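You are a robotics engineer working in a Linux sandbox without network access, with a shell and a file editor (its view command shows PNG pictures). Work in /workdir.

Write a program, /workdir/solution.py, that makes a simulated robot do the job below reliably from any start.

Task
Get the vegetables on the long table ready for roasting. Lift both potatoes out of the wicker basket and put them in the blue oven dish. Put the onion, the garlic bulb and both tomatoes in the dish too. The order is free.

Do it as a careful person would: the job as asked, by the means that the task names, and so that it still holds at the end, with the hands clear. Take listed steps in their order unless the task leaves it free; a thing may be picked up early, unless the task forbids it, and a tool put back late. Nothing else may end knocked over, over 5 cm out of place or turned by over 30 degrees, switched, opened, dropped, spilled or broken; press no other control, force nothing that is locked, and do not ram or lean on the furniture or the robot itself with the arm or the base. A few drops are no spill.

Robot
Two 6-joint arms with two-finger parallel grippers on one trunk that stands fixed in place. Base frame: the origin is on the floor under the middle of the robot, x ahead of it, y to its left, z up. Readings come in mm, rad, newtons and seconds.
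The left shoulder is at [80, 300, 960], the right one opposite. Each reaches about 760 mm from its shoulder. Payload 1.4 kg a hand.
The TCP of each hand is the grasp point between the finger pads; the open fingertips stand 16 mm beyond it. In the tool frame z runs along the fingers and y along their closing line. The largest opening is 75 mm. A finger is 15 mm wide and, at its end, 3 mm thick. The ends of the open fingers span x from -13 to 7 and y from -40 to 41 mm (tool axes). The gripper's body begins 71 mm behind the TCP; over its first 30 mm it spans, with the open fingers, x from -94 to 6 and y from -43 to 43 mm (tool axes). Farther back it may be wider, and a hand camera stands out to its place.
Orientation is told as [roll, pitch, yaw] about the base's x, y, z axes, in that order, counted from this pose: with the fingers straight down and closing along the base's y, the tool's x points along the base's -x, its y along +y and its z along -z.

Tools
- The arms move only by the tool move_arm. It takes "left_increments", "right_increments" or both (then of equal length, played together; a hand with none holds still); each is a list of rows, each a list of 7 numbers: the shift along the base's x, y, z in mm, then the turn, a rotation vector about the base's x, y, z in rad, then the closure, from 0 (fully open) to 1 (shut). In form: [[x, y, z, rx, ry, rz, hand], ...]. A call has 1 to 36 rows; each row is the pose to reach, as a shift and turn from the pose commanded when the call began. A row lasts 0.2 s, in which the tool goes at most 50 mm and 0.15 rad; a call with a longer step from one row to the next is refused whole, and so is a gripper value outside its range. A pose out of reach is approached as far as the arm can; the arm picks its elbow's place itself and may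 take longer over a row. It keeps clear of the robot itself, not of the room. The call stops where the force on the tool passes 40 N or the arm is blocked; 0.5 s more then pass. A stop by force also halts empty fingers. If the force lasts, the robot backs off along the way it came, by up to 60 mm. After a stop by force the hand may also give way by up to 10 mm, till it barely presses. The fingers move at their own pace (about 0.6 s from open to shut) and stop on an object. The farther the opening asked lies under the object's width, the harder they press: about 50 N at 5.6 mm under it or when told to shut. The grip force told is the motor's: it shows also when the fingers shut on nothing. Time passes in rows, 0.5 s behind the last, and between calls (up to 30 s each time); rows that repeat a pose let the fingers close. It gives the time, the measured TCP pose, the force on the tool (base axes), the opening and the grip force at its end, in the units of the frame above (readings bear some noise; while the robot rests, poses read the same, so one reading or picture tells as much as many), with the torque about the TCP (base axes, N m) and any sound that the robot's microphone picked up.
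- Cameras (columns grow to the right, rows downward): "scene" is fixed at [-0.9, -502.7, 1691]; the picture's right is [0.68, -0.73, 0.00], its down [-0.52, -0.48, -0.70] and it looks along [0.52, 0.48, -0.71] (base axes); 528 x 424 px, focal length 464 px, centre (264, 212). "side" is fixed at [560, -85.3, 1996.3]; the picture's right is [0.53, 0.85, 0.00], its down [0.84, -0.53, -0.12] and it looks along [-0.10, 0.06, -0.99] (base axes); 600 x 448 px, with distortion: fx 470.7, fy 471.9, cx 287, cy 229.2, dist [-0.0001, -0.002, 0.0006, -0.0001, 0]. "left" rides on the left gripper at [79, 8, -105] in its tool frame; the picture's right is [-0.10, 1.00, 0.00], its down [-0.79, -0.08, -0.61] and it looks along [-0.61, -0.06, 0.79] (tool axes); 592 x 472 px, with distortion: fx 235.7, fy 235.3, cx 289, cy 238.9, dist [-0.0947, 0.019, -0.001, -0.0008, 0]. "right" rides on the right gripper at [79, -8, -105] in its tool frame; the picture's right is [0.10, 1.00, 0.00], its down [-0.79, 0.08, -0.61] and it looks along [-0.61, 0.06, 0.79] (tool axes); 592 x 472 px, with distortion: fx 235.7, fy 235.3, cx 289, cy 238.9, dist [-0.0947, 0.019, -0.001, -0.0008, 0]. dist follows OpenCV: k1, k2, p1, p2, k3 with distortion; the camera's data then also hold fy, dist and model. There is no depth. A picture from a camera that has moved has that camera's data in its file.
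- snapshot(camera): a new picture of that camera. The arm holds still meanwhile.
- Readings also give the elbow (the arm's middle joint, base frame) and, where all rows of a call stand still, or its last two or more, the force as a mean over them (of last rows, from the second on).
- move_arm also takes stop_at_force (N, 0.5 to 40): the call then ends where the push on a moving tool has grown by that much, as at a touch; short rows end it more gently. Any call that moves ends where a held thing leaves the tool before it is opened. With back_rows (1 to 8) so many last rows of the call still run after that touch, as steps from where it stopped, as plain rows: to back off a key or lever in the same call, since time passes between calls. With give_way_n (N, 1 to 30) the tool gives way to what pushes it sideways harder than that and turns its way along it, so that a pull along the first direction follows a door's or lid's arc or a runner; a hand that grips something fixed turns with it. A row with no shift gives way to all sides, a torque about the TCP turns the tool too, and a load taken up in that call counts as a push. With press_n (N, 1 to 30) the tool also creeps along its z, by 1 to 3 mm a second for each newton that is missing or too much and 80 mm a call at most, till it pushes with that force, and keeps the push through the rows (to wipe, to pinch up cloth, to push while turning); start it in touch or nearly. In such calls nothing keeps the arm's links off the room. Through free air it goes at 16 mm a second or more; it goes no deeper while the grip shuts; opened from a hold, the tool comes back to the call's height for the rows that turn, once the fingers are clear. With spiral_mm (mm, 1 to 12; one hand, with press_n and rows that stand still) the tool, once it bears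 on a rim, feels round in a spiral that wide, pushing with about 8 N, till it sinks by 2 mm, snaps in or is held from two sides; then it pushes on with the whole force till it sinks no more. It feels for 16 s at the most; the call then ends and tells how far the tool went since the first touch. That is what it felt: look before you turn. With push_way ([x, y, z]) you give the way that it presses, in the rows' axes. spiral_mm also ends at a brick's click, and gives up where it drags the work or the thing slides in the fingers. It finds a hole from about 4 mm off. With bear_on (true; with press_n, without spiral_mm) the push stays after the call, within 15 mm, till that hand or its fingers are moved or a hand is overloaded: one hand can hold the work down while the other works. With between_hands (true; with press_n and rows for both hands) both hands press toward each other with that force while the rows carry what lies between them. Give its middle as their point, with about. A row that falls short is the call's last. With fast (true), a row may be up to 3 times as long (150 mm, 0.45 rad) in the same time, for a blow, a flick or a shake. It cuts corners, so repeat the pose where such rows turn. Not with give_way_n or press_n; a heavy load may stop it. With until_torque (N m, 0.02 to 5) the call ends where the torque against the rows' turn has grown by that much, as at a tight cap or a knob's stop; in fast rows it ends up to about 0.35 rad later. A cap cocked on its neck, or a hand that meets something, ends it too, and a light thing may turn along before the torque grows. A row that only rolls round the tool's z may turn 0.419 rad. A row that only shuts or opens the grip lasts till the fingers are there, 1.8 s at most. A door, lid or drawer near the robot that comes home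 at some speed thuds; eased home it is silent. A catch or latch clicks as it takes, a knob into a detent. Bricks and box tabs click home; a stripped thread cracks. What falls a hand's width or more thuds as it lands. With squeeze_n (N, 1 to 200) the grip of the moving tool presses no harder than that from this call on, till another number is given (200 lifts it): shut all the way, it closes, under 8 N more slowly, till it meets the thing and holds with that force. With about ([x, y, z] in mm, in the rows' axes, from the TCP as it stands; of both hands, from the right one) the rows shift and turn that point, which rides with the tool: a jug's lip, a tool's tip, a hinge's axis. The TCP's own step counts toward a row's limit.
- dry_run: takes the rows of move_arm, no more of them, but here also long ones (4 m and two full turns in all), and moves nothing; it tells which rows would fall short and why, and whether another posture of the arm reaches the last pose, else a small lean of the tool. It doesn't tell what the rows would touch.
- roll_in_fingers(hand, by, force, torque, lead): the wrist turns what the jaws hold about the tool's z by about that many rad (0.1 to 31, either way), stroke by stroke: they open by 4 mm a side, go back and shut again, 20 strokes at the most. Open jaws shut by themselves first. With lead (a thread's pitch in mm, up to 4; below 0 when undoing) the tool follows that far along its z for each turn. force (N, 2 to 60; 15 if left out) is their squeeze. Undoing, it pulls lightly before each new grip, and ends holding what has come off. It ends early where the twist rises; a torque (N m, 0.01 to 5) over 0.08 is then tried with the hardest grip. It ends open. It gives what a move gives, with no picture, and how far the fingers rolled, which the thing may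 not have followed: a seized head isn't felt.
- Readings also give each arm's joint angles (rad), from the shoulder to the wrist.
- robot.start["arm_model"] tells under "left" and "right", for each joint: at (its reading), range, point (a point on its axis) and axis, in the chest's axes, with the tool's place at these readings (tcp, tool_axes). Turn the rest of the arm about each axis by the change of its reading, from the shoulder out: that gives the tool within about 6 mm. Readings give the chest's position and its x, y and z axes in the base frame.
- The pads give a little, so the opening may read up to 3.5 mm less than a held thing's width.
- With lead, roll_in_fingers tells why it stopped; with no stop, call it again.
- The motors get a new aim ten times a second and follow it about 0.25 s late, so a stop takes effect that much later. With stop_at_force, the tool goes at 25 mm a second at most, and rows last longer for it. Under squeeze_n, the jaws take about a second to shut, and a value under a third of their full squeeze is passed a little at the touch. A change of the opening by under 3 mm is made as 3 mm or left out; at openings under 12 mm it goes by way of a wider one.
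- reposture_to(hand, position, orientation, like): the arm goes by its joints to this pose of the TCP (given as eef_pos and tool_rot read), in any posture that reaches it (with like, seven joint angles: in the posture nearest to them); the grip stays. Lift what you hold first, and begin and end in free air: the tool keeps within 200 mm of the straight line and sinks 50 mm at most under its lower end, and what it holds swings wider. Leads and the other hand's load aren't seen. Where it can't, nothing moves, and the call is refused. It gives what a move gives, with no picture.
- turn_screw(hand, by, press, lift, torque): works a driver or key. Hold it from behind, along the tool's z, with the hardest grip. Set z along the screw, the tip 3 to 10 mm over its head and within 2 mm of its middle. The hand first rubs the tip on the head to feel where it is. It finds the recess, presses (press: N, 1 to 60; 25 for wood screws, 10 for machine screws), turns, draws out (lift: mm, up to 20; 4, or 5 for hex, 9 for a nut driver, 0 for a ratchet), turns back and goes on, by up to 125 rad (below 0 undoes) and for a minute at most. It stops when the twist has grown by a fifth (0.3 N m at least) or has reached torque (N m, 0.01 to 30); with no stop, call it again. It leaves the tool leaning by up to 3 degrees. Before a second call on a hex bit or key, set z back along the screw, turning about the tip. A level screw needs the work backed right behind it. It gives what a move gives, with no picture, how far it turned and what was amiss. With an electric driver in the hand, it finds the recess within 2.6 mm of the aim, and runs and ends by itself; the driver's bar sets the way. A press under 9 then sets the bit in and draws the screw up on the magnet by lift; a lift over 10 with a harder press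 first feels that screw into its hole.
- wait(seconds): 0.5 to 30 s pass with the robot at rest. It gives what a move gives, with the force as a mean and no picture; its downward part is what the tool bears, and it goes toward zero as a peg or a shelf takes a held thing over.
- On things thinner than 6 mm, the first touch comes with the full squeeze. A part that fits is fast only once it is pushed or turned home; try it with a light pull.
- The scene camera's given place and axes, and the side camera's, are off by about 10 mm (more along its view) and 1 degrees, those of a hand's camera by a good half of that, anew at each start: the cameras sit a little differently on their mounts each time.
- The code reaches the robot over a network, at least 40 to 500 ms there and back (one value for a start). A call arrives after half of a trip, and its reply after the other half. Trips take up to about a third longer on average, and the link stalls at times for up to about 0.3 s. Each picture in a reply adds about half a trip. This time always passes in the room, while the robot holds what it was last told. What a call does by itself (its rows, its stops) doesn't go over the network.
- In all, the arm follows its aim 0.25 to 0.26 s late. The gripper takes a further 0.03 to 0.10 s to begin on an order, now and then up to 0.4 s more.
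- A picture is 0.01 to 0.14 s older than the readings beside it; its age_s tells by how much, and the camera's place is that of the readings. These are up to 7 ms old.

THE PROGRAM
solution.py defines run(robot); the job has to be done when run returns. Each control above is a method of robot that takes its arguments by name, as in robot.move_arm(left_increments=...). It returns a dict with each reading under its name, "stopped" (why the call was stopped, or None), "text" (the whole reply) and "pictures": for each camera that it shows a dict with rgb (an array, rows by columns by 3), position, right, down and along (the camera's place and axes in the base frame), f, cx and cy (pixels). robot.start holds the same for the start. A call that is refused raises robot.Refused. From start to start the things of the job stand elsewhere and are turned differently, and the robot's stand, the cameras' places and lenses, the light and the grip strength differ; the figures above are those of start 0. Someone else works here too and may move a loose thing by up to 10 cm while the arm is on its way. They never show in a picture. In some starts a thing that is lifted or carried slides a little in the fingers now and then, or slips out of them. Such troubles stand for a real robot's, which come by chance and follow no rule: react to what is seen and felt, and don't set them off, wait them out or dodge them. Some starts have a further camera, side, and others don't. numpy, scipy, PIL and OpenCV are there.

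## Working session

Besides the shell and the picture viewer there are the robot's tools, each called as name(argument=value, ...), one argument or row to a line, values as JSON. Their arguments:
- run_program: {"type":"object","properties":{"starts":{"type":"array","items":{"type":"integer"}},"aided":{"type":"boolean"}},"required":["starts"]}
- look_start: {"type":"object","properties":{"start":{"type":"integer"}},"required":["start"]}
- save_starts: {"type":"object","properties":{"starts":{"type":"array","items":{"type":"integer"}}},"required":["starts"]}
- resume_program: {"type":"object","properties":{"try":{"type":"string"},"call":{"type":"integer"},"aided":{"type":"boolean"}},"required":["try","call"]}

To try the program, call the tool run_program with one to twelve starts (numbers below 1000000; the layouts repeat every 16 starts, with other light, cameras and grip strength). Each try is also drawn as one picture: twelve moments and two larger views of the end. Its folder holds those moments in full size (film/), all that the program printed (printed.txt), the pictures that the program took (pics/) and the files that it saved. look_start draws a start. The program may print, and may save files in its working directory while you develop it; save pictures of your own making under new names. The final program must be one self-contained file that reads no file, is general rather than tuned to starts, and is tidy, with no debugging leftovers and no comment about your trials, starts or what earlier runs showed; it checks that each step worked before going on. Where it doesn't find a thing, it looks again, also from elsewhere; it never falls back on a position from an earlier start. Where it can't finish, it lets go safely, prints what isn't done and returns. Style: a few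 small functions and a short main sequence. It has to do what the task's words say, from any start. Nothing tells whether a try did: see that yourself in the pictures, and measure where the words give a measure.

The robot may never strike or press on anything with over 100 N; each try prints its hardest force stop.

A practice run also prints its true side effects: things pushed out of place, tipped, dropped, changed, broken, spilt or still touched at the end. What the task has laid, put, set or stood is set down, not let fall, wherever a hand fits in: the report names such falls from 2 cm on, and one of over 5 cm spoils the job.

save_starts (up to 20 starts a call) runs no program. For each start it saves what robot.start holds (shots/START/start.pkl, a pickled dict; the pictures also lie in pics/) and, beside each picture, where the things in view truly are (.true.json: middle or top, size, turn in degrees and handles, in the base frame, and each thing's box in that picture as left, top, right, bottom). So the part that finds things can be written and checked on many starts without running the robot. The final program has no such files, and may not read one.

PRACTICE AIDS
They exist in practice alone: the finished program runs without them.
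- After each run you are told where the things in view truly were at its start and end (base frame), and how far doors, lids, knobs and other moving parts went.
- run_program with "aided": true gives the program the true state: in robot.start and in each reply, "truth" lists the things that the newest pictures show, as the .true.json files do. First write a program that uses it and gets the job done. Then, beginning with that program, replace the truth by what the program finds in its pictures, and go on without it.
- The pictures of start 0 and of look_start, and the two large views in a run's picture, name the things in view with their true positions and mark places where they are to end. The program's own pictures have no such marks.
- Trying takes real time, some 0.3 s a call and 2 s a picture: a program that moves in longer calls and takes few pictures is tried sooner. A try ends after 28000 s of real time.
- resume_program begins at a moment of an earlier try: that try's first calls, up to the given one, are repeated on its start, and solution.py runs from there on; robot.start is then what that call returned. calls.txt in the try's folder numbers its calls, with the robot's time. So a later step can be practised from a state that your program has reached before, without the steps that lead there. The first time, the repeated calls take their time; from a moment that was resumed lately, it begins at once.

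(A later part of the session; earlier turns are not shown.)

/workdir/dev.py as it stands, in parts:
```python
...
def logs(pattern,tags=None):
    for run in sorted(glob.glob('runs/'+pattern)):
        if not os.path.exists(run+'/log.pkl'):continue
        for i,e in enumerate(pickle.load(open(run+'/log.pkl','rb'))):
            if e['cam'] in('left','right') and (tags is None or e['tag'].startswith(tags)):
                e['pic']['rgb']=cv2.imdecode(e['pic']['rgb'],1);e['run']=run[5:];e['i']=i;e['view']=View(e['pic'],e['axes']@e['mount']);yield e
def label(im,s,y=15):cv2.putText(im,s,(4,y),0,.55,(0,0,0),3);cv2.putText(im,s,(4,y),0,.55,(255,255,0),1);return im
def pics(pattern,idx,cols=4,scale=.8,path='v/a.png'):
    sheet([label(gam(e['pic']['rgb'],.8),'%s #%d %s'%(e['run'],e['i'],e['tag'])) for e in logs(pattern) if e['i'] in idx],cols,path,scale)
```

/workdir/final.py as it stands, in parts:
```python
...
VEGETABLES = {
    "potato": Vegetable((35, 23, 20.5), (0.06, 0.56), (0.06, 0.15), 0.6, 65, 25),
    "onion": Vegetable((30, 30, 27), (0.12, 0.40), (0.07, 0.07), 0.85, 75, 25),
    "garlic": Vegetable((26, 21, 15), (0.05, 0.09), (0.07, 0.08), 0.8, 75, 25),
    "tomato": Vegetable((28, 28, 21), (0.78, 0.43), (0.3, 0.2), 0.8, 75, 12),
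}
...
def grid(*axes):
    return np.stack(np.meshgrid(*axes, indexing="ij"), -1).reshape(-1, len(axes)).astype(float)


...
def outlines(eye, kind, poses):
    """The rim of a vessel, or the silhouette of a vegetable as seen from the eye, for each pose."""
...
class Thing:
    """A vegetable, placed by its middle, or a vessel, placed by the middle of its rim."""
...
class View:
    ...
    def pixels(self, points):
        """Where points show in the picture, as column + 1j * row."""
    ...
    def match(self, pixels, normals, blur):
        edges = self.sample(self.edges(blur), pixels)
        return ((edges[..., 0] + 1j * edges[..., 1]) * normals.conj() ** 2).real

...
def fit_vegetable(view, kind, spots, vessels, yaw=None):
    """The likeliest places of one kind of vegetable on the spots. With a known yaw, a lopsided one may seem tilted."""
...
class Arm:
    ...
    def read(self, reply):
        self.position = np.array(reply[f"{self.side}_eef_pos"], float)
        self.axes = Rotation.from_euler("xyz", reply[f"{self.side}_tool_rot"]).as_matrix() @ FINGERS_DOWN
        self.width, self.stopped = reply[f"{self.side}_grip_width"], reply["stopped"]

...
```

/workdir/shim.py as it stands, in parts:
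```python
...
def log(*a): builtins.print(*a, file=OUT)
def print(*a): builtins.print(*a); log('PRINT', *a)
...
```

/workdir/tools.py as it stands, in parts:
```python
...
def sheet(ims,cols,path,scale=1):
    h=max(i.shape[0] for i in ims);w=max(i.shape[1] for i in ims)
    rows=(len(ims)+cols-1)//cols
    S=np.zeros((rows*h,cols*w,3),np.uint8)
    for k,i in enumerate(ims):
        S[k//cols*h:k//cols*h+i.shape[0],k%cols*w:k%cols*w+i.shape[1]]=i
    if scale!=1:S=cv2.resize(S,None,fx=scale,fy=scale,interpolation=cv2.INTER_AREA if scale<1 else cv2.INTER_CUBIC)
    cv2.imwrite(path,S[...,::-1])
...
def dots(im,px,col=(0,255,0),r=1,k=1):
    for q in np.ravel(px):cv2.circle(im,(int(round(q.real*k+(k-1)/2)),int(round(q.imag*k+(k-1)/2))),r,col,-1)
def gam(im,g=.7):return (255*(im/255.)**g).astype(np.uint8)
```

```bash
cd /workdir; grep -n '!!\|PRINT The' runs/014*/log.txt | cut -c1-250; echo; awk '/PICK tomato/{p=1} /PICK (onion|garlic)/{p=0} p' runs/014_start108/log.txt | grep -v fit_veg | cut -c1-200 | head -90
```

```text
runs/014_start105/log.txt:281:PRINT The tomato was not set down in the dish; looking again.

PICK tomato [489.3 400.6 911.8] s1.11 lean 5
     glide left [ 468.8  395.8 1060.2] err [-0.8 -0.2  1.6] rot [-0.2 -0.4  0.4] F [-6.8, -0.7, -4.3] w 74.9 t 173.0  
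    look #22 track48 tomato waited 1.2
   track True tomato [491.9 399.  922.8] s1.11 in tool [ 24.6  -1.7 139. ] (0.2s)
     glide left [486.9 397.8 988.4] err [-2.1  1.5  3.7] rot [ 0.  -0.4  0.2] F [1.5, 0.2, 2.0] w 74.9 t 176.6  
    look #23 track28 tomato waited 1.3
   track True tomato [493.5 397.7 926.4] s1.11 in tool [ 4.4 -3.4 65.9] (0.2s)
     glide left [488.6 396.5 926.9] err [0.1 1.  4. ] rot [-0.  -0.4  0. ] F [0.0, 0.8, 1.2] w 74.9 t 180.4  
    look #24 track20 tomato waited 1.3
   track True tomato [492.1 393.  932.5] s1.11 in tool [-2.3 -5.2 -1.4] (0.2s)
     glide left [487.  390.9 929.1] err [-0.5  0.7 -3.3] rot [-0.2  0.4 -0. ] F [5.2, 1.8, 0.6] w 74.9 t 183.6  
     glide left [487.7 391.1 936.4] err [-1.3  0.6 -3.7] rot [-0.2  0.4 -0. ] F [-2.6, 0.4, -2.0] w 74.9 t 185.2  
    look #25 track20 tomato waited 1.3
   track True tomato [487.5 389.8 941.5] s1.11 in tool [-1.3 -2.2 -8.6] (0.2s)
     glide left [483.9 388.  945.6] err [-0.8  1.3 -9. ] rot [-0.4  1.2 -0.1] F [0.9, 1.0, -2.4] w 74.9 t 188.4  
     glide left [483.3 387.3 951. ] err [ 0.1  1.1 -8.1] rot [-0.3  0.9 -0.1] F [0.4, -0.5, -1.7] w 74.9 t 190.0  
    look #26 track20 tomato waited 1.3
   track True tomato [482.5 386.8 951.1] s1.11 in tool [ 0.7 -1.4 -8.2] (0.2s)
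     grip 0 42.9 11.0 
   pick [ 0.7 -0.  -8.2] (1.0s)
     glide left [ 483.3  387.3 1060. ] err [-0.1  1.2 -8.8] rot [-0.2  1.5  0.2] F [8.3, 1.1, 4.0] w 42.9 t 196.9  
     glide left [ 396.4   69.3 1088.9] err [-1.2  2.2 -1.1] rot [0.2 0.4 0.1] F [-7.1, 5.8, -8.1] w 42.9 t 200.9  
    look #27 place tomato waited 1.3
   find_vessel dish [539.  -25.  952.9] s0.82 angles [89.6  1.2 -0.5] (0.9s)
   refit True dish [538.3 -26.8 953.4] s0.00 (0.9s)
     glide left [ 415.6   55.7 1089.4] err [-2.   2.3 -1.3] rot [-0.   0.4 -0.1] F [3.2, -2.0, 2.4] w 42.6 t 205.1  
    look #28 place tomato waited 1.3
   find_vessel dish [538.3 -25.2 953.9] s0.92 angles [89.7  1.7 -0.1] (0.9s)
   refit True dish [538.2 -27.5 955.3] s0.00 (0.9s)
   choose_spot [ 60.4  74.7 -54. ] cost 136 lean 40 (0.7s)
     glide left [ 604.3   45.9 1050. ] err [-5.4 -0.6 -3.6] rot [ 0.5  1.2 -0.8] F [3.9, -2.3, 2.0] w 42.6 t 211.1  
     glide left [604.3  45.9 917. ] err [-7.5 -0.2 19.3] rot [-0.3 -0.1 -0.6] F [-4.7, 2.0, 5.5] w 42.6 t 214.1  
     grip 52.6 52.8 1.4 
   place True (2.7s)
     glide left [ 604.3   45.9 1060. ] err [-2.   0.6 -5.6] rot [ 0.3  1.1 -0.1] F [-10.5, 5.1, -7.0] w 52.8 t 217.8  
     glide left [ 463.1   36.8 1118.4] err [ 2.7 -1.3 -4.9] rot [ 0.4 -0.  -0.1] F [5.9, -1.7, 3.1] w 74.9 t 222.3  
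    look #29 dish waited 1.4
   find_vessel dish [543.5 -22.4 949.6] s1.20 angles [90.7  2.2  0.2] (0.9s)
   refit True dish [543.8 -26.2 951.2] s0.00 (0.9s)
   find_vegetables potato [571.2 -77.9 917.5] s1.02 | tomato [613.4  42.4 926.9] s1.11 | potato [600.6 -15.6 917.3] s0.85 (0.4s)
SURVEY [520 430] 1 {'onion': 1, 'garlic': 1, 'tomato': 1}
     glide left [ 435.3  417.2 1124.8] err [-1.7 -2.2 -0.8] rot [ 0.2  0.1 -0.2] F [-0.6, 0.3, -0.8] w 74.9 t 229.4  
    look #30 survey waited 2.6
   find_vegetables tomato [600.7 331.3 901.5] s1.00 (2.9s)
PICK tomato [600.7 331.3 901.5] s1.00 lean 21
     glide left [ 561.7  329.1 1041.5] err [-2.4  1.5  3.9] rot [-0.5 -0.2  0.3] F [-1.7, -0.2, 0.0] w 74.9 t 240.5  
    look #31 track48 tomato waited 1.3
   track True tomato [606.2 329.8 916.5] s1.00 in tool [ 23.1  -2.4 135.2] (0.2s)
     glide left [601.2 329.5 980.6] err [-2.   0.6  5.1] rot [-0.2 -0.3  0.1] F [-10.0, -0.1, -3.8] w 74.9 t 243.9  
    look #32 track28 tomato waited 1.3
   track True tomato [607.2 328.1 921.1] s1.00 in tool [24.9 -2.3 60.2] (0.2s)
     glide left [602.2 327.8 920.2] err [-0.4  1.6  6.7] rot [-0.2 -0.7  0.1] F [-1.5, 0.4, 0.7] w 74.9 t 247.8  
     glide left [602.5 326.3 913.6] err [-0.   1.3  6.2] rot [-0.2 -0.7 -0. ] F [-1.9, 0.0, 1.5] w 74.9 t 249.4  
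    look #33 track20 tomato waited 1.3
   track True tomato [609.1 327.4 921.6] s1.00 in tool [-6.7 -0.6  0.9] (0.2s)
     grip 0 49.4 12.3 
   pick [-6.7 -0.   0.9] (0.6s)
     glide left [ 602.5  326.3 1060. ] err [-2.1  0.9 -9.6] rot [0.  1.3 0.2] F [-0.2, 0.4, -0.7] w 49.4 t 255.8  
     glide left [ 394.5   74.5 1086.2] err [-0.4  1.2 -4.8] rot [0.7 0.6 0.2] F [5.0, -1.7, 1.8] w 49.4 t 259.7  
    look #34 place tomato waited 1.2
   find_vessel dish [537.8 -25.  953.5] s0.84 angles [89.7  1.5 -0.1] (1.0s)
   refit True dish [537.7 -27.1 955. ] s0.00 (1.0s)
     glide left [ 414.3   56.5 1094.9] err [-2.1  3.3 -1.8] rot [-0.  -0.2  0.1] F [-4.3, 3.0, -5.4] w 49.4 t 264.0  
    look #35 place tomato waited 1.2
   find_vessel dish [538.3 -25.3 953.7] s0.86 angles [89.8  1.5 -0.1] (0.7s)
   refit True dish [538.2 -27.5 955. ] s0.00 (0.7s)
   choose_spot [-30.2 -59.9 -54. ] cost 30 lean 34 (0.6s)
     glide left [ 502.5  -84.7 1050. ] err [-2.   2.6 -2.2] rot [ 0.9  0.8 -0.2] F [2.6, -1.5, 2.5] w 49.1 t 269.4  
     glide left [502.5 -84.7 917.3] err [-0.9  0.8  9.7] rot [-0.3 -0.6 -0.2] F [-4.2, 3.6, -0.1] w 49.4 t 272.4  
     grip 59.4 59.3 0.0 
   place True (2.6s)
     glide left [ 502.5  -84.7 1060. ] err [ 1.4  0.3 -8.7] rot [ 0.5  0.8 -0. ] F [-1.7, 0.6, -1.7] w 59.3 t 275.8  
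     glide left [ 463.1   36.9 1118.4] err [ 1.4 -2.4 -3.9] rot [ 0.6 -0.2 -0.4] F [4.4, -2.2, 3.3] w 74.9 t 280.8  
    look #36 dish waited 1.3
   find_vessel dish [540.2 -22.7 950.4] s1.16 angles [90.9  3.  -1.4] (0.8s)
   refit True dish [537.8 -27.8 951.3] s0.00 (0.8s)
   find_vegetables tomato [505.3 -89.4 912.8] s1.21 | potato [574.7 -72.5 917.7] s0.96 | tomato [610.1  41.2 923.7] s1.10 | potato [589.5 -20.1 918.3] s0.84 (0.4s)
SURVEY [520 430] 1 {'onion': 1, 'garlic': 1}
     glide left [ 435.3  417.2 1124.8] err [-1.7 -0.6 -0.9] rot [ 0.4  0.2 -0.1] F [-3.5, -3.9, -3.1] w 74.9 t 287.6  
    look #37 survey waited 1.3
   find_vegetables  (2.6s)
SURVEY [520 230] 1 {'onion': 1, 'garlic': 1}
     glide left [ 437.6  253.3 1124.8] err [ 0.5  1.8 -1.2] rot [0.  0.4 0.1] F [2.8, 1.6, 2.3] w 74.9 t 294.5  
    look #38 survey waited 2.6
   find_vegetables garlic [476.3 222.8 901.3] s1.16 | onion [586.5 221.4 925.6] s1.08 (2.0s)
```

```bash
cd /workdir; cat > t47.py <<'E'
from dev import *
import sys
pics(sys.argv[1],[int(a) for a in sys.argv[2:]],4,.8)
E
python t47.py 014_start108 22 23 24 25 26 27 28 29 33 34 35 36; sed -n '/look #24/,/look #27/p' runs/014_start108/log.txt | grep fit_veg
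```

```text
   fit_vegetable tomato [489. 393. 935.] 0.86 | tomato [518. 420. 911.] 0.44 (0.2s)
   fit_vegetable tomato [483. 389. 946.] 0.80 | tomato [508. 402. 919.] 0.71 | tomato [513. 371. 921.] 0.30 (0.2s)
   fit_vegetable tomato [477. 386. 956.] 0.83 | tomato [505. 380. 929.] 0.44 | tomato [488. 412. 952.] 0.21 (0.1s)
```

View /workdir/v/a.png

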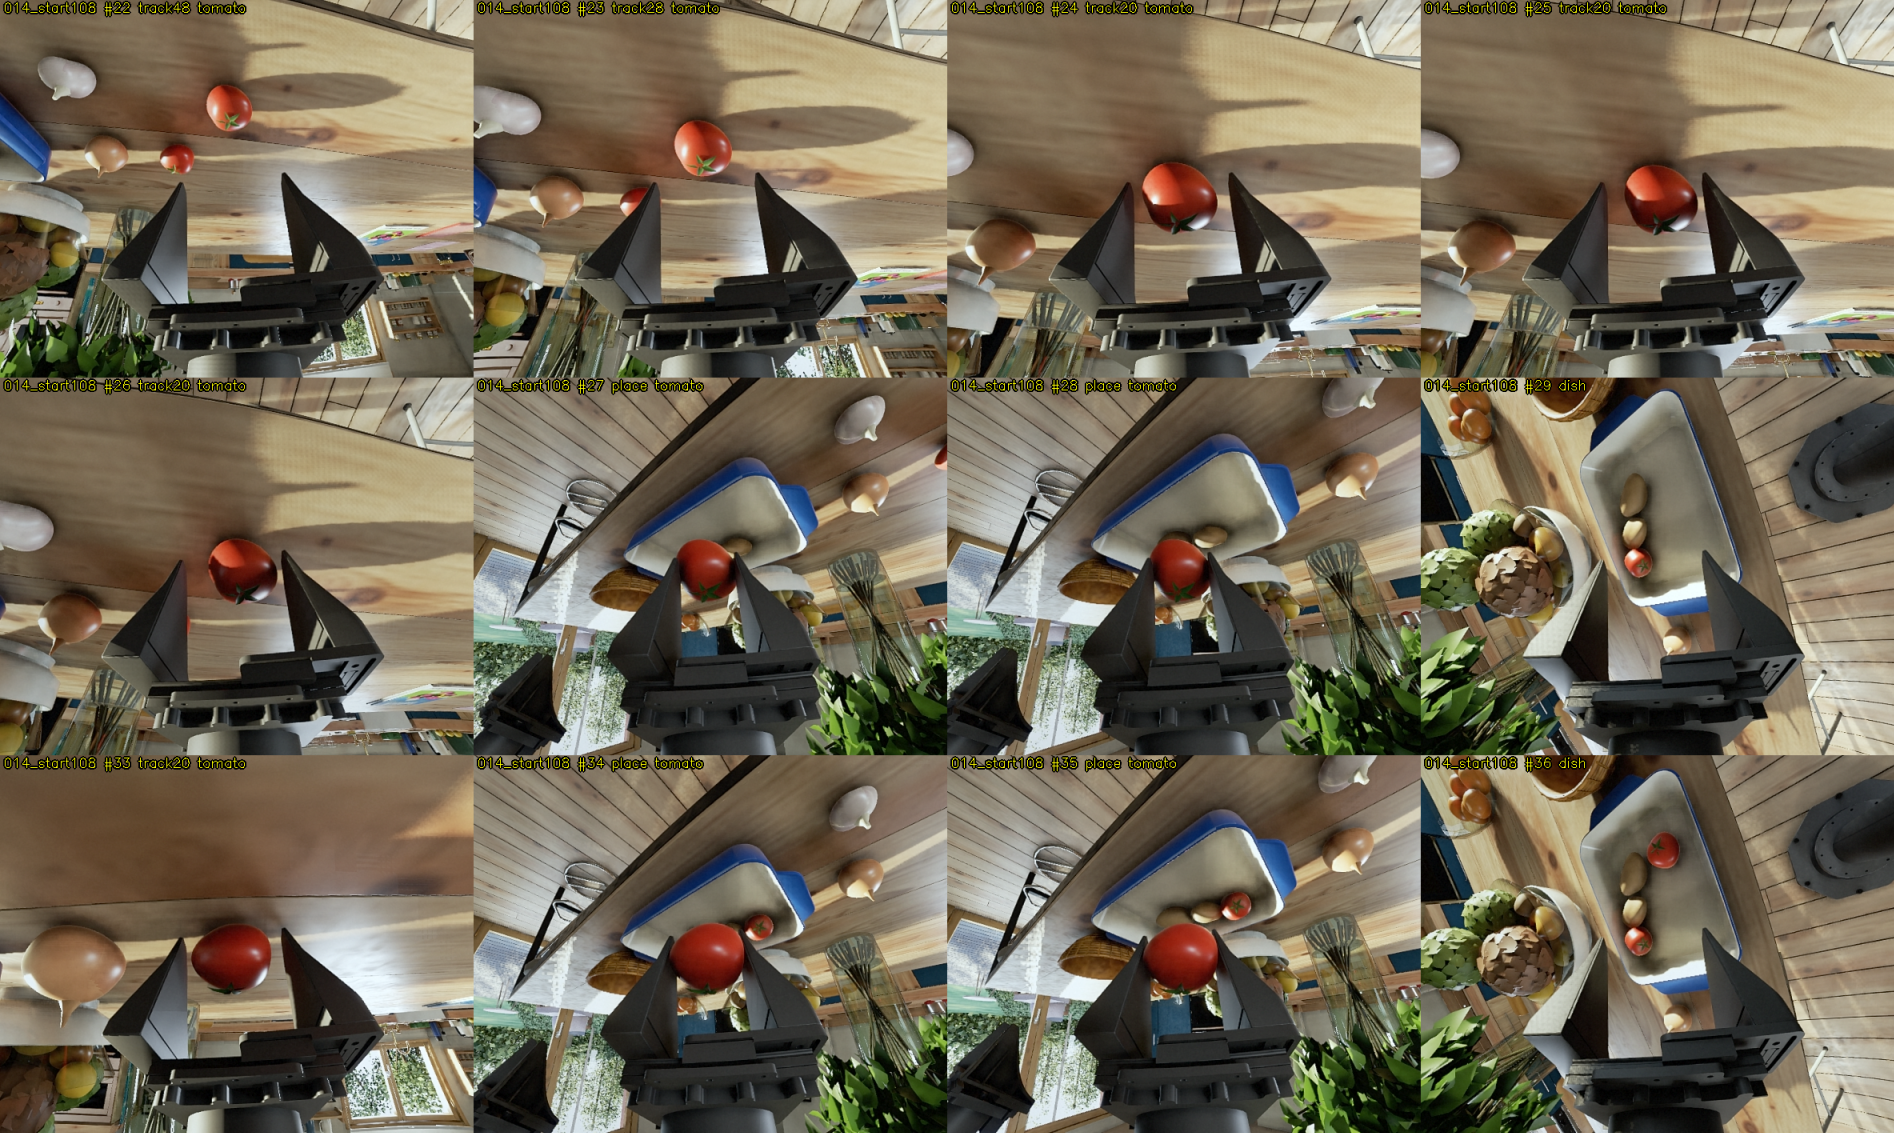

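```bash
cd /workdir; cat > t48.py <<'E'
from dev import *
ims=[]
for e in logs('014_start108',('track20',)):
    v=e['view'];ves=[Thing(*a) for a in e['args'][0]];t=Thing(*e['args'][1][0]);span=20
    steps=np.arange(-span,span+1,4);heights=np.array([-.5,0,.5])*span-VEGETABLES[t.kind].radii[2]
    fits=fit_vegetable(v,t.kind,t.centre+grid(steps,steps,heights),ves,None)
    best=max(fits,key=lambda f:f.score-(norm(f.centre-t.centre)/span)**2/10)
    im=gam(e['pic']['rgb'],.7).copy()
    dots(im,v.pixels(outlines(v.eye,t.kind,best.pose[None])))
    for p in v.pixels(outlines(v.eye,t.kind,t.pose[None]))[0]: cv2.circle(im,(int(p.real),int(p.imag)),1,(0,128,255),-1)
    print(e['i'],t.kind,(t.centre-e['pos'])@e['axes'],(best.centre-e['pos'])@e['axes'],best.pose[6],best.score,e['mount'])
    ims.append(label(im[150:350,180:400].copy(),'#%d'%e['i']))
sheet(ims,6,'v/a.png',1.5)
E
python t48.py; grep -h '  grip [1-9]' runs/01[234]*/log.txt | awk '{print $4}' | sort -n | uniq -c
```

```text
24 tomato [-4.22 -0.89  4.84] [ 0.07 -4.82 -4.25] 0.9970160566238488 0.864676005675066 [ 3.62 -0.64  2.9 ]
25 tomato [-5.82 -0.05  0.82] [  3.04  -1.7  -13.39] 1.0020749293017486 0.7990917143804843 [ 3.62 -0.64  2.9 ]
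26 tomato [-4.2   0.38  1.84] [  5.37  -0.93 -13.51] 1.0028529971907338 0.833723341928341 [ 3.62 -0.64  2.9 ]
33 tomato [-4.87  0.26  0.62] [-7.41 -0.61  1.67] 1.000439826145732 1.086098692918742 [ 3.62 -0.64  2.9 ]
41 onion [-4.26  0.06  2.14] [-8.36 -0.46  8.36] 0.9975003675876668 1.0525398757904192 [ 3.62 -0.64  2.9 ]
48 garlic [-3.36 -0.46  9.44] [-2.71 -2.72  4.92] 1.0032208052755776 1.2305141074103652 [ 3.62 -0.64  2.9 ]
     63 0.0
     75 0.1
     18 0.2
      5 0.3
      2 0.4
      1 0.5
      3 0.6
      1 0.9
      1 1.4
```

View /workdir/v/a.png

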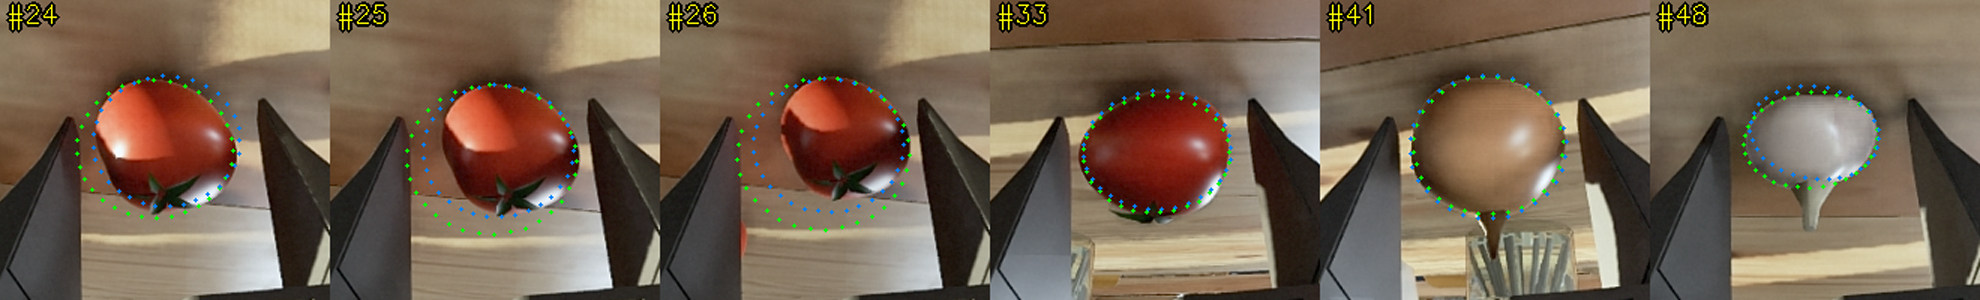

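```bash
cd /workdir; cat > t49.py <<'E'
import re,glob,sys,numpy as np,collections
W=collections.defaultdict(list)
for f in sorted(glob.glob('runs/%s/log.txt'%sys.argv[1])):
    L=open(f).read().split('\n');kind=None
    for i,l in enumerate(L):
        if l.startswith('PICK'):kind=l.split()[1];tr=[];tag=None;w=None
        if 'look #' in l:tag=l.split()[2];idx=l.split()[1]
        m=re.match(r'\s+track (\w+) \w+ \[(.*?)\]',l)
        if m:tr.append((tag,idx,np.array(m[2].split(),float)))
        if l.startswith('     grip 0'):
            w=float(l.split()[2]);W[kind].append(w)
            last=[t for t in tr if t[0]!='track20'][-1][2]
            fin=[t for t in tr if t[0]=='track20']
            if fin and (len(fin)>1 or np.linalg.norm(fin[-1][2]-last)>6):print(f[5:-8],kind,fin[0][1],len(fin),(fin[-1][2]-last).round(1),w)
for k in W:print(k,np.sort(W[k]))
E
python t49.py '01[24]*'; awk '/PICK tomato/{p=1} /PICK (onion|garlic)/{p=0} p' runs/014_start105/log.txt | grep -B22 'PRINT The' | cut -c1-200
```

```text
012_start11 tomato #25 3 [  1.6  -3.1 -11.7] 49.9
012_start11 tomato #35 2 [-0.4 -2.2 -8.8] 49.7
012_start11 onion #45 2 [-0.8 -2.7 -5.7] 59.8
012_start11 garlic #54 3 [-5.4  0.3 -1.5] 46.3
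012_start13 onion #42 2 [ 2.6 -1.8 -3.3] 59.4
012_start14 tomato #34 2 [  5.   -4.8 -12.3] 49.4
012_start14 onion #44 2 [ 3.  -3.3 -5.8] 59.8
012_start15 tomato #33 2 [ 5.4 -0.4 -1. ] 50.1
012_start16 tomato #25 3 [  9.6   2.1 -18.7] 49.0
012_start16 onion #44 1 [ 4.5 -2.3 -4.2] 59.5
012_start17 onion #49 2 [-0.9 -1.8 -4.4] 59.8
012_start18 tomato #28 2 [-0.4  2.3 -4.5] 48.3
012_start18 tomato #38 3 [  3.   -3.9 -12.7] 48.3
012_start18 onion #48 2 [ 1.9  4.8 -5.5] 59.1
012_start19 onion #47 2 [ 3.7 -1.3 -4.5] 59.7
012_start20 onion #26 2 [-0.6 -0.8 -3.4] 59.2
012_start22 tomato #33 3 [  2.8 -10.3   0. ] 49.4
012_start22 onion #44 1 [ 3.  -5.7 -3.4] 60.0
012_start5 tomato #33 3 [ 7.7  8.1 -6.9] 50.4
012_start5 tomato #44 2 [ 6.2  6.8 -1.9] 48.3
012_start5 garlic #55 3 [ 1.4 12.4  5.8] 43.3
012_start5 onion #66 2 [ 9.1  6.4 -0.3] 57.2
012_start7 tomato #31 3 [-4.4 -0.5 -7.5] 48.3
012_start7 tomato #41 2 [-6.   2.8 -3.7] 49.0
012_start7 onion #51 1 [ -3.4   1.8 -10.3] 59.1
012_start7 garlic #61 2 [-5.5  1.3 -2.3] 46.7
014_start101 tomato #28 3 [ 12.    9.1 -10. ] 50.2
014_start101 tomato #38 2 [ 5.2  6.8 -4.4] 48.1
014_start101 garlic #46 3 [ 9.2  4.5 -5.1] 45.4
014_start101 onion #57 2 [ 9.3  2.5 -0.7] 57.4
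014_start102 tomato #24 2 [ 3.  -5.6  0.6] 48.3
014_start102 tomato #32 3 [12.4 -9.9 -8.8] 49.7
014_start102 onion #43 3 [  3.5 -11.   -3.1] 60.2
014_start102 garlic #52 2 [ 1.2 -7.1 -3.8] 46.9
014_start103 tomato #29 2 [-3.9 -0.6 -8.2] 48.6
014_start103 tomato #38 2 [-4.8  2.8 -4.9] 48.9
014_start103 onion #49 3 [ -2.5   3.  -11.1] 59.0
014_start104 onion #39 2 [ 5.5 -2.4 -3.2] 60.5
014_start104 garlic #47 3 [ 11.8 -11.5 -24. ] 44.8
014_start105 onion #24 2 [ 4.1 -3.3 -4. ] 57.0
014_start106 onion #46 2 [ 3.  -1.4 -3.9] 59.8
014_start107 tomato #24 2 [  0.4  -2.9 -13.1] 49.8
014_start107 tomato #32 3 [-1.2 -0.3 -8.9] 49.4
014_start107 onion #43 2 [ 0.  -3.1 -6. ] 59.5
014_start107 garlic #51 2 [-6.3 -0.5 -1.9] 46.7
014_start108 tomato #24 3 [-11.  -10.9  24.7] 42.9
014_start109 onion #41 2 [ 3.7 -1.9 -4.9] 59.8
014_start110 tomato #31 2 [ 2.5 -2.5 -6.4] 49.2
014_start111 onion #39 2 [ 9.1  0.3 -2.7] 59.5
014_start111 garlic #47 2 [ 4.9  2.2 -1.6] 45.8
potato [ 0.  14.1 17.5 29.1 35.2 38.4 39.1 41.  41.6 41.8 42.  42.8 42.8 42.9
 43.  43.2 43.2 43.3 43.6 43.7 43.7 43.7 43.8 44.1 44.1 44.4 44.4 44.5
 44.7 44.8 44.8 44.9 45.1 45.1 45.9 46.2 46.3 46.8 47.1 47.5 47.6 47.6
 47.7 47.7 47.8 47.9 47.9 47.9 47.9 48.1 48.1 48.4 48.6 50.8]
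tomato [42.9 46.2 46.5 47.2 47.3 47.9 47.9 48.1 48.2 48.3 48.3 48.3 48.3 48.3
 48.4 48.4 48.6 48.6 48.9 49.  49.  49.  49.  49.1 49.2 49.2 49.3 49.3
 49.4 49.4 49.4 49.4 49.7 49.7 49.7 49.8 49.9 50.  50.  50.  50.1 50.2
 50.2 50.2 50.4 50.4 50.5 51.  51.4]
onion [57.  57.2 57.4 59.  59.1 59.1 59.2 59.4 59.5 59.5 59.5 59.6 59.7 59.8
 59.8 59.8 59.8 59.8 59.8 60.  60.  60.1 60.2 60.5]
garlic [43.3 44.8 44.9 45.1 45.4 45.8 46.3 46.3 46.4 46.7 46.7 46.8 46.9 46.9
 47.1 47.2 47.5 47.5 47.6 47.6 47.8 47.8 47.9 47.9]
   choose_spot [ 43.6 -90.7 -54. ] cost 39 lean 49 (0.9s)
     glide left [ 579.4  -63.7 1050. ] err [-2.   6.9 -1.4] rot [1.  1.3 0.8] F [-6.6, 5.0, -3.5] w 49.7 t 397.3  
     glide left [579.4 -63.7 920.7] err [14.  -4.5 37.9] rot [-2.9 -5.3  0.6] F [-9.6, 5.2, 1.7] w 49.7 t 400.4  
     glide left [ 579.4  -63.7 1060. ] err [ -0.2   1.1 -20.5] rot [1.5 2.  0.3] F [0.2, 1.2, -2.4] w 49.7 t 403.0  
     glide left [ 579.6  -64.8 1080. ] err [ -0.2   1.6 -16.7] rot [ 0.  -0.1  0.3] F [6.2, -4.0, 1.2] w 49.7 t 404.7  
     glide left [ 383.   113.1 1093. ] err [ 0.4  1.3 -6. ] rot [ 0.5  1.2 -0.2] F [-0.7, -0.5, -2.5] w 49.7 t 408.9  
    look #45 place tomato waited 1.5
   find_vessel dish [539.5  24.4 957.8] s0.84 angles [88.7  1.9 -1.5] (0.7s)
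   refit True dish [537.5  21.8 957.2] s0.00 (0.7s)
     glide left [ 407.5   96.  1098.1] err [-1.6  3.3 -0. ] rot [-0.3 -0.3 -0.2] F [1.9, -1.1, 0.0] w 49.7 t 413.1  
    look #46 place tomato waited 1.4
   find_vessel dish [540.5  24.9 958. ] s0.85 angles [88.9  1.8 -1.6] (0.9s)
   refit True dish [538.2  22.2 957.2] s0.00 (0.9s)
   choose_spot [ 43.2 -90.9 -54. ] cost 39 lean 49 (0.8s)
     glide left [ 578.5  -64.6 1050. ] err [-0.7  3.3 -5.2] rot [1.  1.2 0.6] F [-3.7, 2.3, -1.4] w 49.7 t 420.5  
     glide left [578.5 -64.6 919.9] err [11.5 -4.4 34.3] rot [-2.7 -4.8  0.2] F [-4.9, 2.9, 1.7] w 49.7 t 423.6  
   place False (7.9s)
     glide left [ 578.5  -64.6 1060. ] err [ -1.    2.4 -11.2] rot [1.1 1.6 0.3] F [4.9, -3.1, 0.9] w 49.7 t 426.2  
     glide left [ 601.6  380.2 1050. ] err [-2.6 -3.8 -5.9] rot [-0.2  1.3 -0.6] F [-6.1, -2.1, -3.6] w 49.7 t 432.0  
     glide left [601.6 380.2 919.3] err [-0.1 -1.8  3. ] rot [ 0.2 -1.2 -0.3] F [-5.6, -1.6, 1.0] w 49.7 t 435.2  
     grip 59.7 59.8 0.0 
     glide left [ 601.6  380.2 1060. ] err [ 0.  -0.9 -2.1] rot [-0.1  0.6 -0.2] F [-1.1, 0.0, -1.1] w 59.8 t 439.0  
PRINT The tomato was not set down in the dish; looking again.
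```

```bash
cd /workdir; grep -A4 ' dish waited' runs/014_start105/log.txt | grep 'look\|find_vegetables' | cut -c1-250; grep choose_spot runs/014_start105/log.txt; python - <<'E'
from dev import *
idx=[e['i'] for e in logs('014_start105',('dish',))]
print(idx);pics('014_start105',idx,4,.8)
E
```

```text
    look #4 locate dish waited 11.5
    look #5 locate dish waited 8.0
    look #6 locate basket waited 10.2
    look #7 locate basket waited 6.9
    look #13 dish waited 1.5
   find_vegetables potato [606.5  18.7 935. ] s1.03 (0.3s)
    look #19 dish waited 1.4
   find_vegetables potato [618.5  27.  929.7] s0.92 | potato [558.  -58.8 930.3] s0.85 (0.5s)
    look #28 dish waited 1.5
    look #35 dish waited 1.4
    look #36 dish waited 1.4
    look #47 dish waited 2.8
    look #48 dish waited 3.0
    look #55 dish waited 1.4
    look #62 dish waited 2.8
   choose_spot [ 59.9  -2.9 -54. ] cost 32 lean 43 (1.1s)
   choose_spot [ 27.1 -76.1 -54. ] cost 14 lean 29 (1.2s)
   choose_spot [ 46.1  59.1 -54. ] cost 23 lean 29 (0.8s)
   choose_spot [-31.2 -59.4 -54. ] cost 25 lean 29 (0.8s)
   choose_spot [ 43.1 -90.9 -54. ] cost 39 lean 49 (0.8s)
   choose_spot [ 43.6 -90.7 -54. ] cost 39 lean 49 (0.9s)
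   choose_spot [ 43.2 -90.9 -54. ] cost 39 lean 49 (0.8s)
   choose_spot [-44.7  15.9 -54. ] cost 8 lean 15 (0.6s)
   choose_spot [-28.6  90.5 -54. ] cost 10 lean 14 (0.2s)
[13, 19, 28, 35, 36, 47, 48, 55, 62]
```

View /workdir/v/a.png

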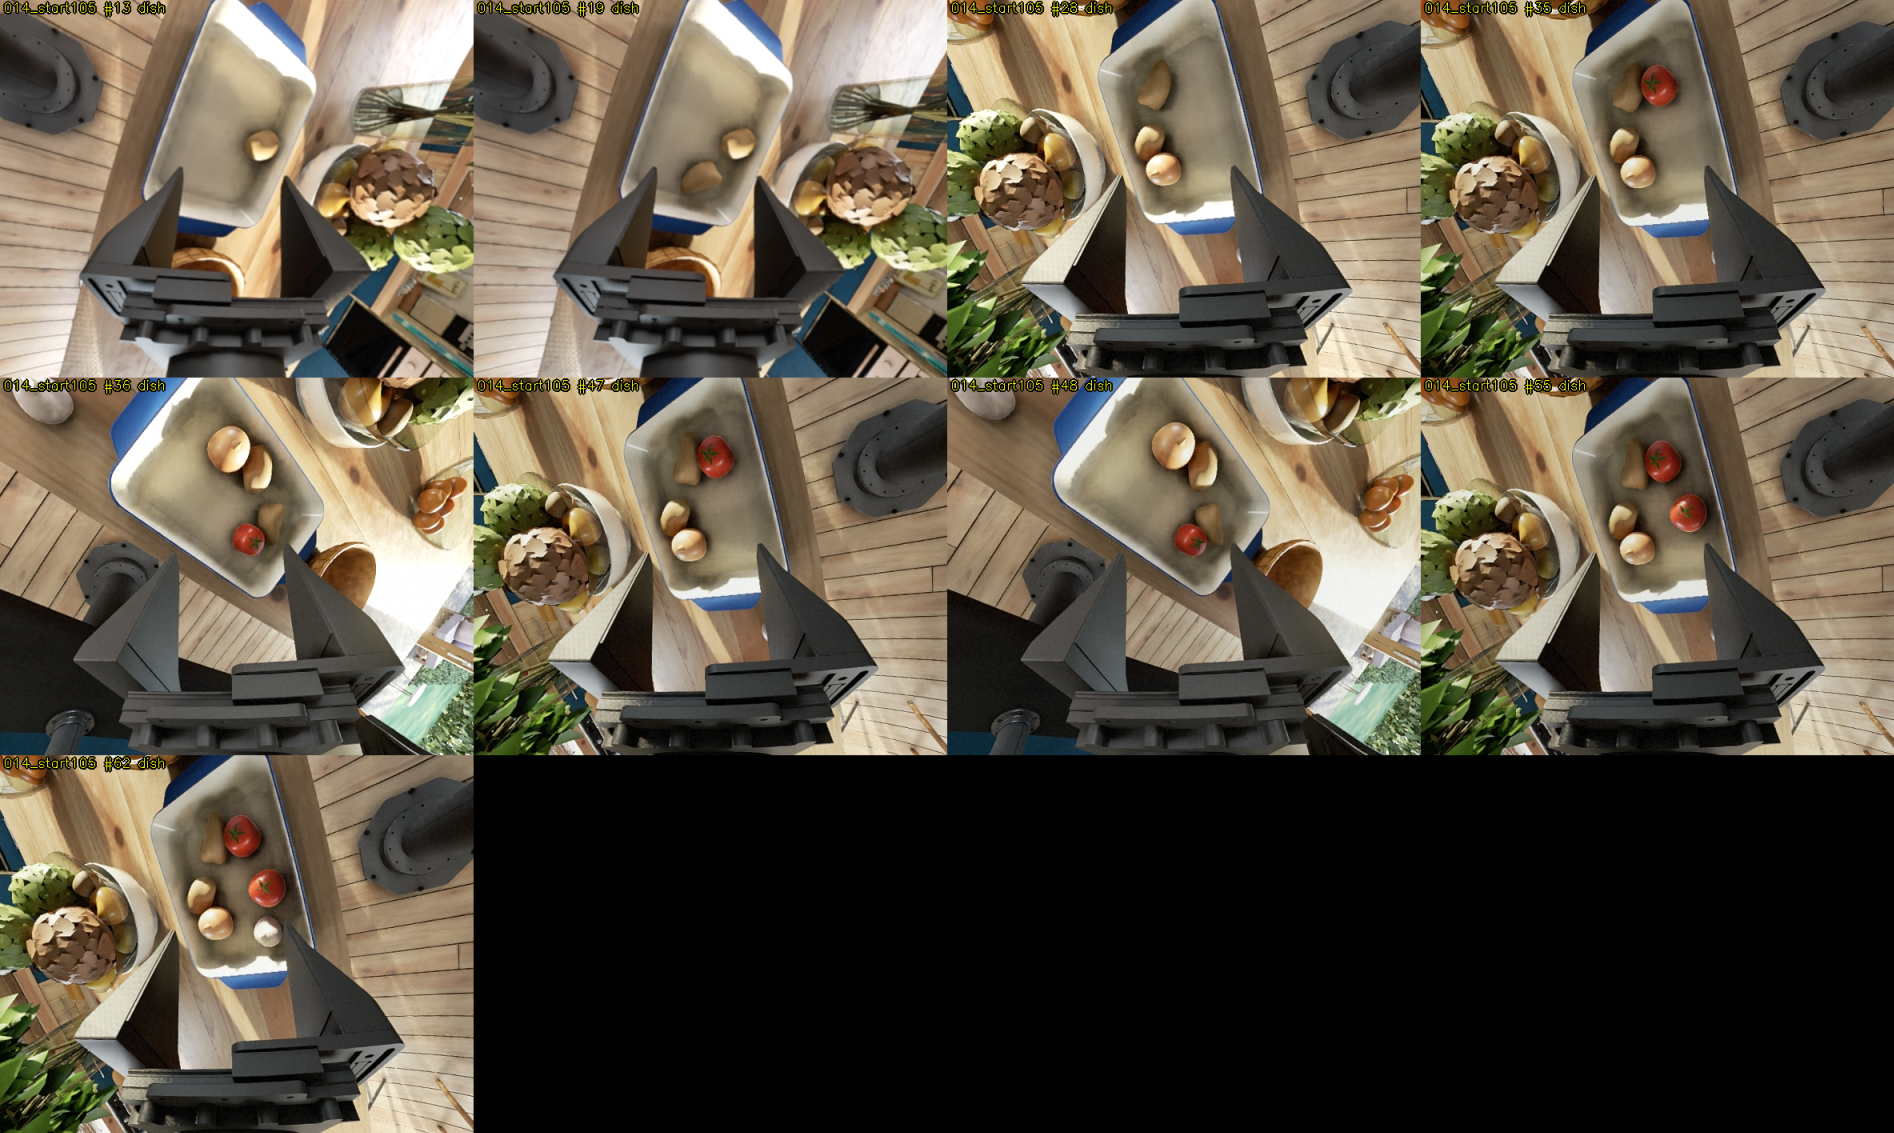

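```bash
cd /workdir; grep -A8 '[0-9] dish waited' runs/014_start105/log.txt | grep 'dish waited\|find_vegetables\|fit_vegetable potato' | cut -c1-250; echo; for f in runs/014*/log.txt; do echo $f $(grep -c '[0-9] dish waited' $f) $(grep -c 'survey waited' $f); done
```

```text
    look #13 dish waited 1.5
   fit_vegetable potato [606.  19. 935.] 1.03 | potato [618.  54. 930.] 0.56 | potato [581.  27. 931.] 0.38 (0.3s)
   find_vegetables potato [606.5  18.7 935. ] s1.03 (0.3s)
    look #19 dish waited 1.4
   fit_vegetable potato [619.  27. 930.] 0.92 | potato [558. -59. 930.] 0.85 | potato [556. -88. 931.] 0.61 (0.5s)
   find_vegetables potato [618.5  27.  929.7] s0.92 | potato [558.  -58.8 930.3] s0.85 (0.5s)
    look #28 dish waited 1.5
   fit_vegetable potato [602.  19. 926.] 0.98 | potato [564. -53. 924.] 0.85 | potato [598.  68. 922.] 0.84 (0.3s)
   find_vegetables potato [602.4  19.3 925.9] s0.98 | potato [564.  -52.9 924.2] s0.85 | onion [587.2  74.8 934.4] s1.09 (0.3s)
    look #35 dish waited 1.4
   fit_vegetable potato [602.  20. 925.] 0.96 | potato [597.  84. 922.] 0.84 | potato [572. -48. 924.] 0.73 (0.3s)
   find_vegetables potato [602.4  20.2 925.3] s0.96 | tomato [508.6 -40.7 927.5] s1.09 | potato [597.4  83.7 922.4] s0.84 (0.4s)
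    look #36 dish waited 1.4
   fit_vegetable potato [603.  19. 932.] 1.03 | potato [599.  82. 929.] 0.86 | potato [567. -45. 929.] 0.77 (0.3s)
   find_vegetables potato [603.8  19.4 932.4] s0.96 | tomato [509.8 -41.1 934.6] s1.09 | potato [599.   82.9 929.5] s0.84 (0.4s)
    look #47 dish waited 2.8
   fit_vegetable potato [602.  18. 926.] 1.02 | potato [596.  67. 922.] 0.84 | potato [553. -61. 923.] 0.62 (0.3s)
   find_vegetables potato [601.6  17.5 925.8] s1.02 | onion [587.4  73.8 933.8] s1.09 | tomato [500.  -41.2 924.8] s1.04 | potato [553.4 -60.8 922.7] s0.62 (0.5s)
    look #48 dish waited 3.0
   fit_vegetable potato [603.  18. 932.] 1.04 | potato [599.  81. 929.] 0.85 | potato [547. -48. 930.] 0.68 (0.2s)
   find_vegetables potato [604.3  18.8 932.4] s1.02 | onion [590.   75.1 940.4] s1.09 | tomato [502.8 -40.  931.5] s1.04 | potato [556.2 -59.5 929.3] s0.62 (0.3s)
    look #55 dish waited 1.4
   fit_vegetable potato [603.  18. 925.] 0.92 | potato [598.  69. 921.] 0.85 | potato [556. -59. 922.] 0.68 (0.2s)
   find_vegetables tomato [488.2  45.4 919.9] s1.18 | potato [602.6  17.9 925.1] s0.92 | onion [588.2  75.9 933.6] s1.10 | tomato [501.9 -39.3 924.8] s1.05 | potato [556.  -58.6 921.9] s0.68 (0.3s)
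    look #62 dish waited 2.8
   fit_vegetable potato [601.  16. 925.] 0.99 | potato [597.  66. 922.] 0.82 | potato [553. -61. 922.] 0.62 (0.2s)
   find_vegetables tomato [486.5  43.5 921.9] s1.20 | garlic [510.2 116.1 908.1] s1.20 | potato [601.2  15.8 925.4] s0.99 | onion [586.6  73.2 933.6] s1.09 | tomato [500.1 -41.5 923.7] s0.97 | potato [553.  -61.3 922.3] s0.62 (0.5s)

runs/014_start100/log.txt 6 4
runs/014_start101/log.txt 6 5
runs/014_start102/log.txt 6 5
runs/014_start103/log.txt 7 5
runs/014_start104/log.txt 6 5
runs/014_start105/log.txt 9 5
runs/014_start106/log.txt 6 5
runs/014_start107/log.txt 6 5
runs/014_start108/log.txt 6 5
runs/014_start109/log.txt 6 5
runs/014_start110/log.txt 7 5
runs/014_start111/log.txt 6 5
```

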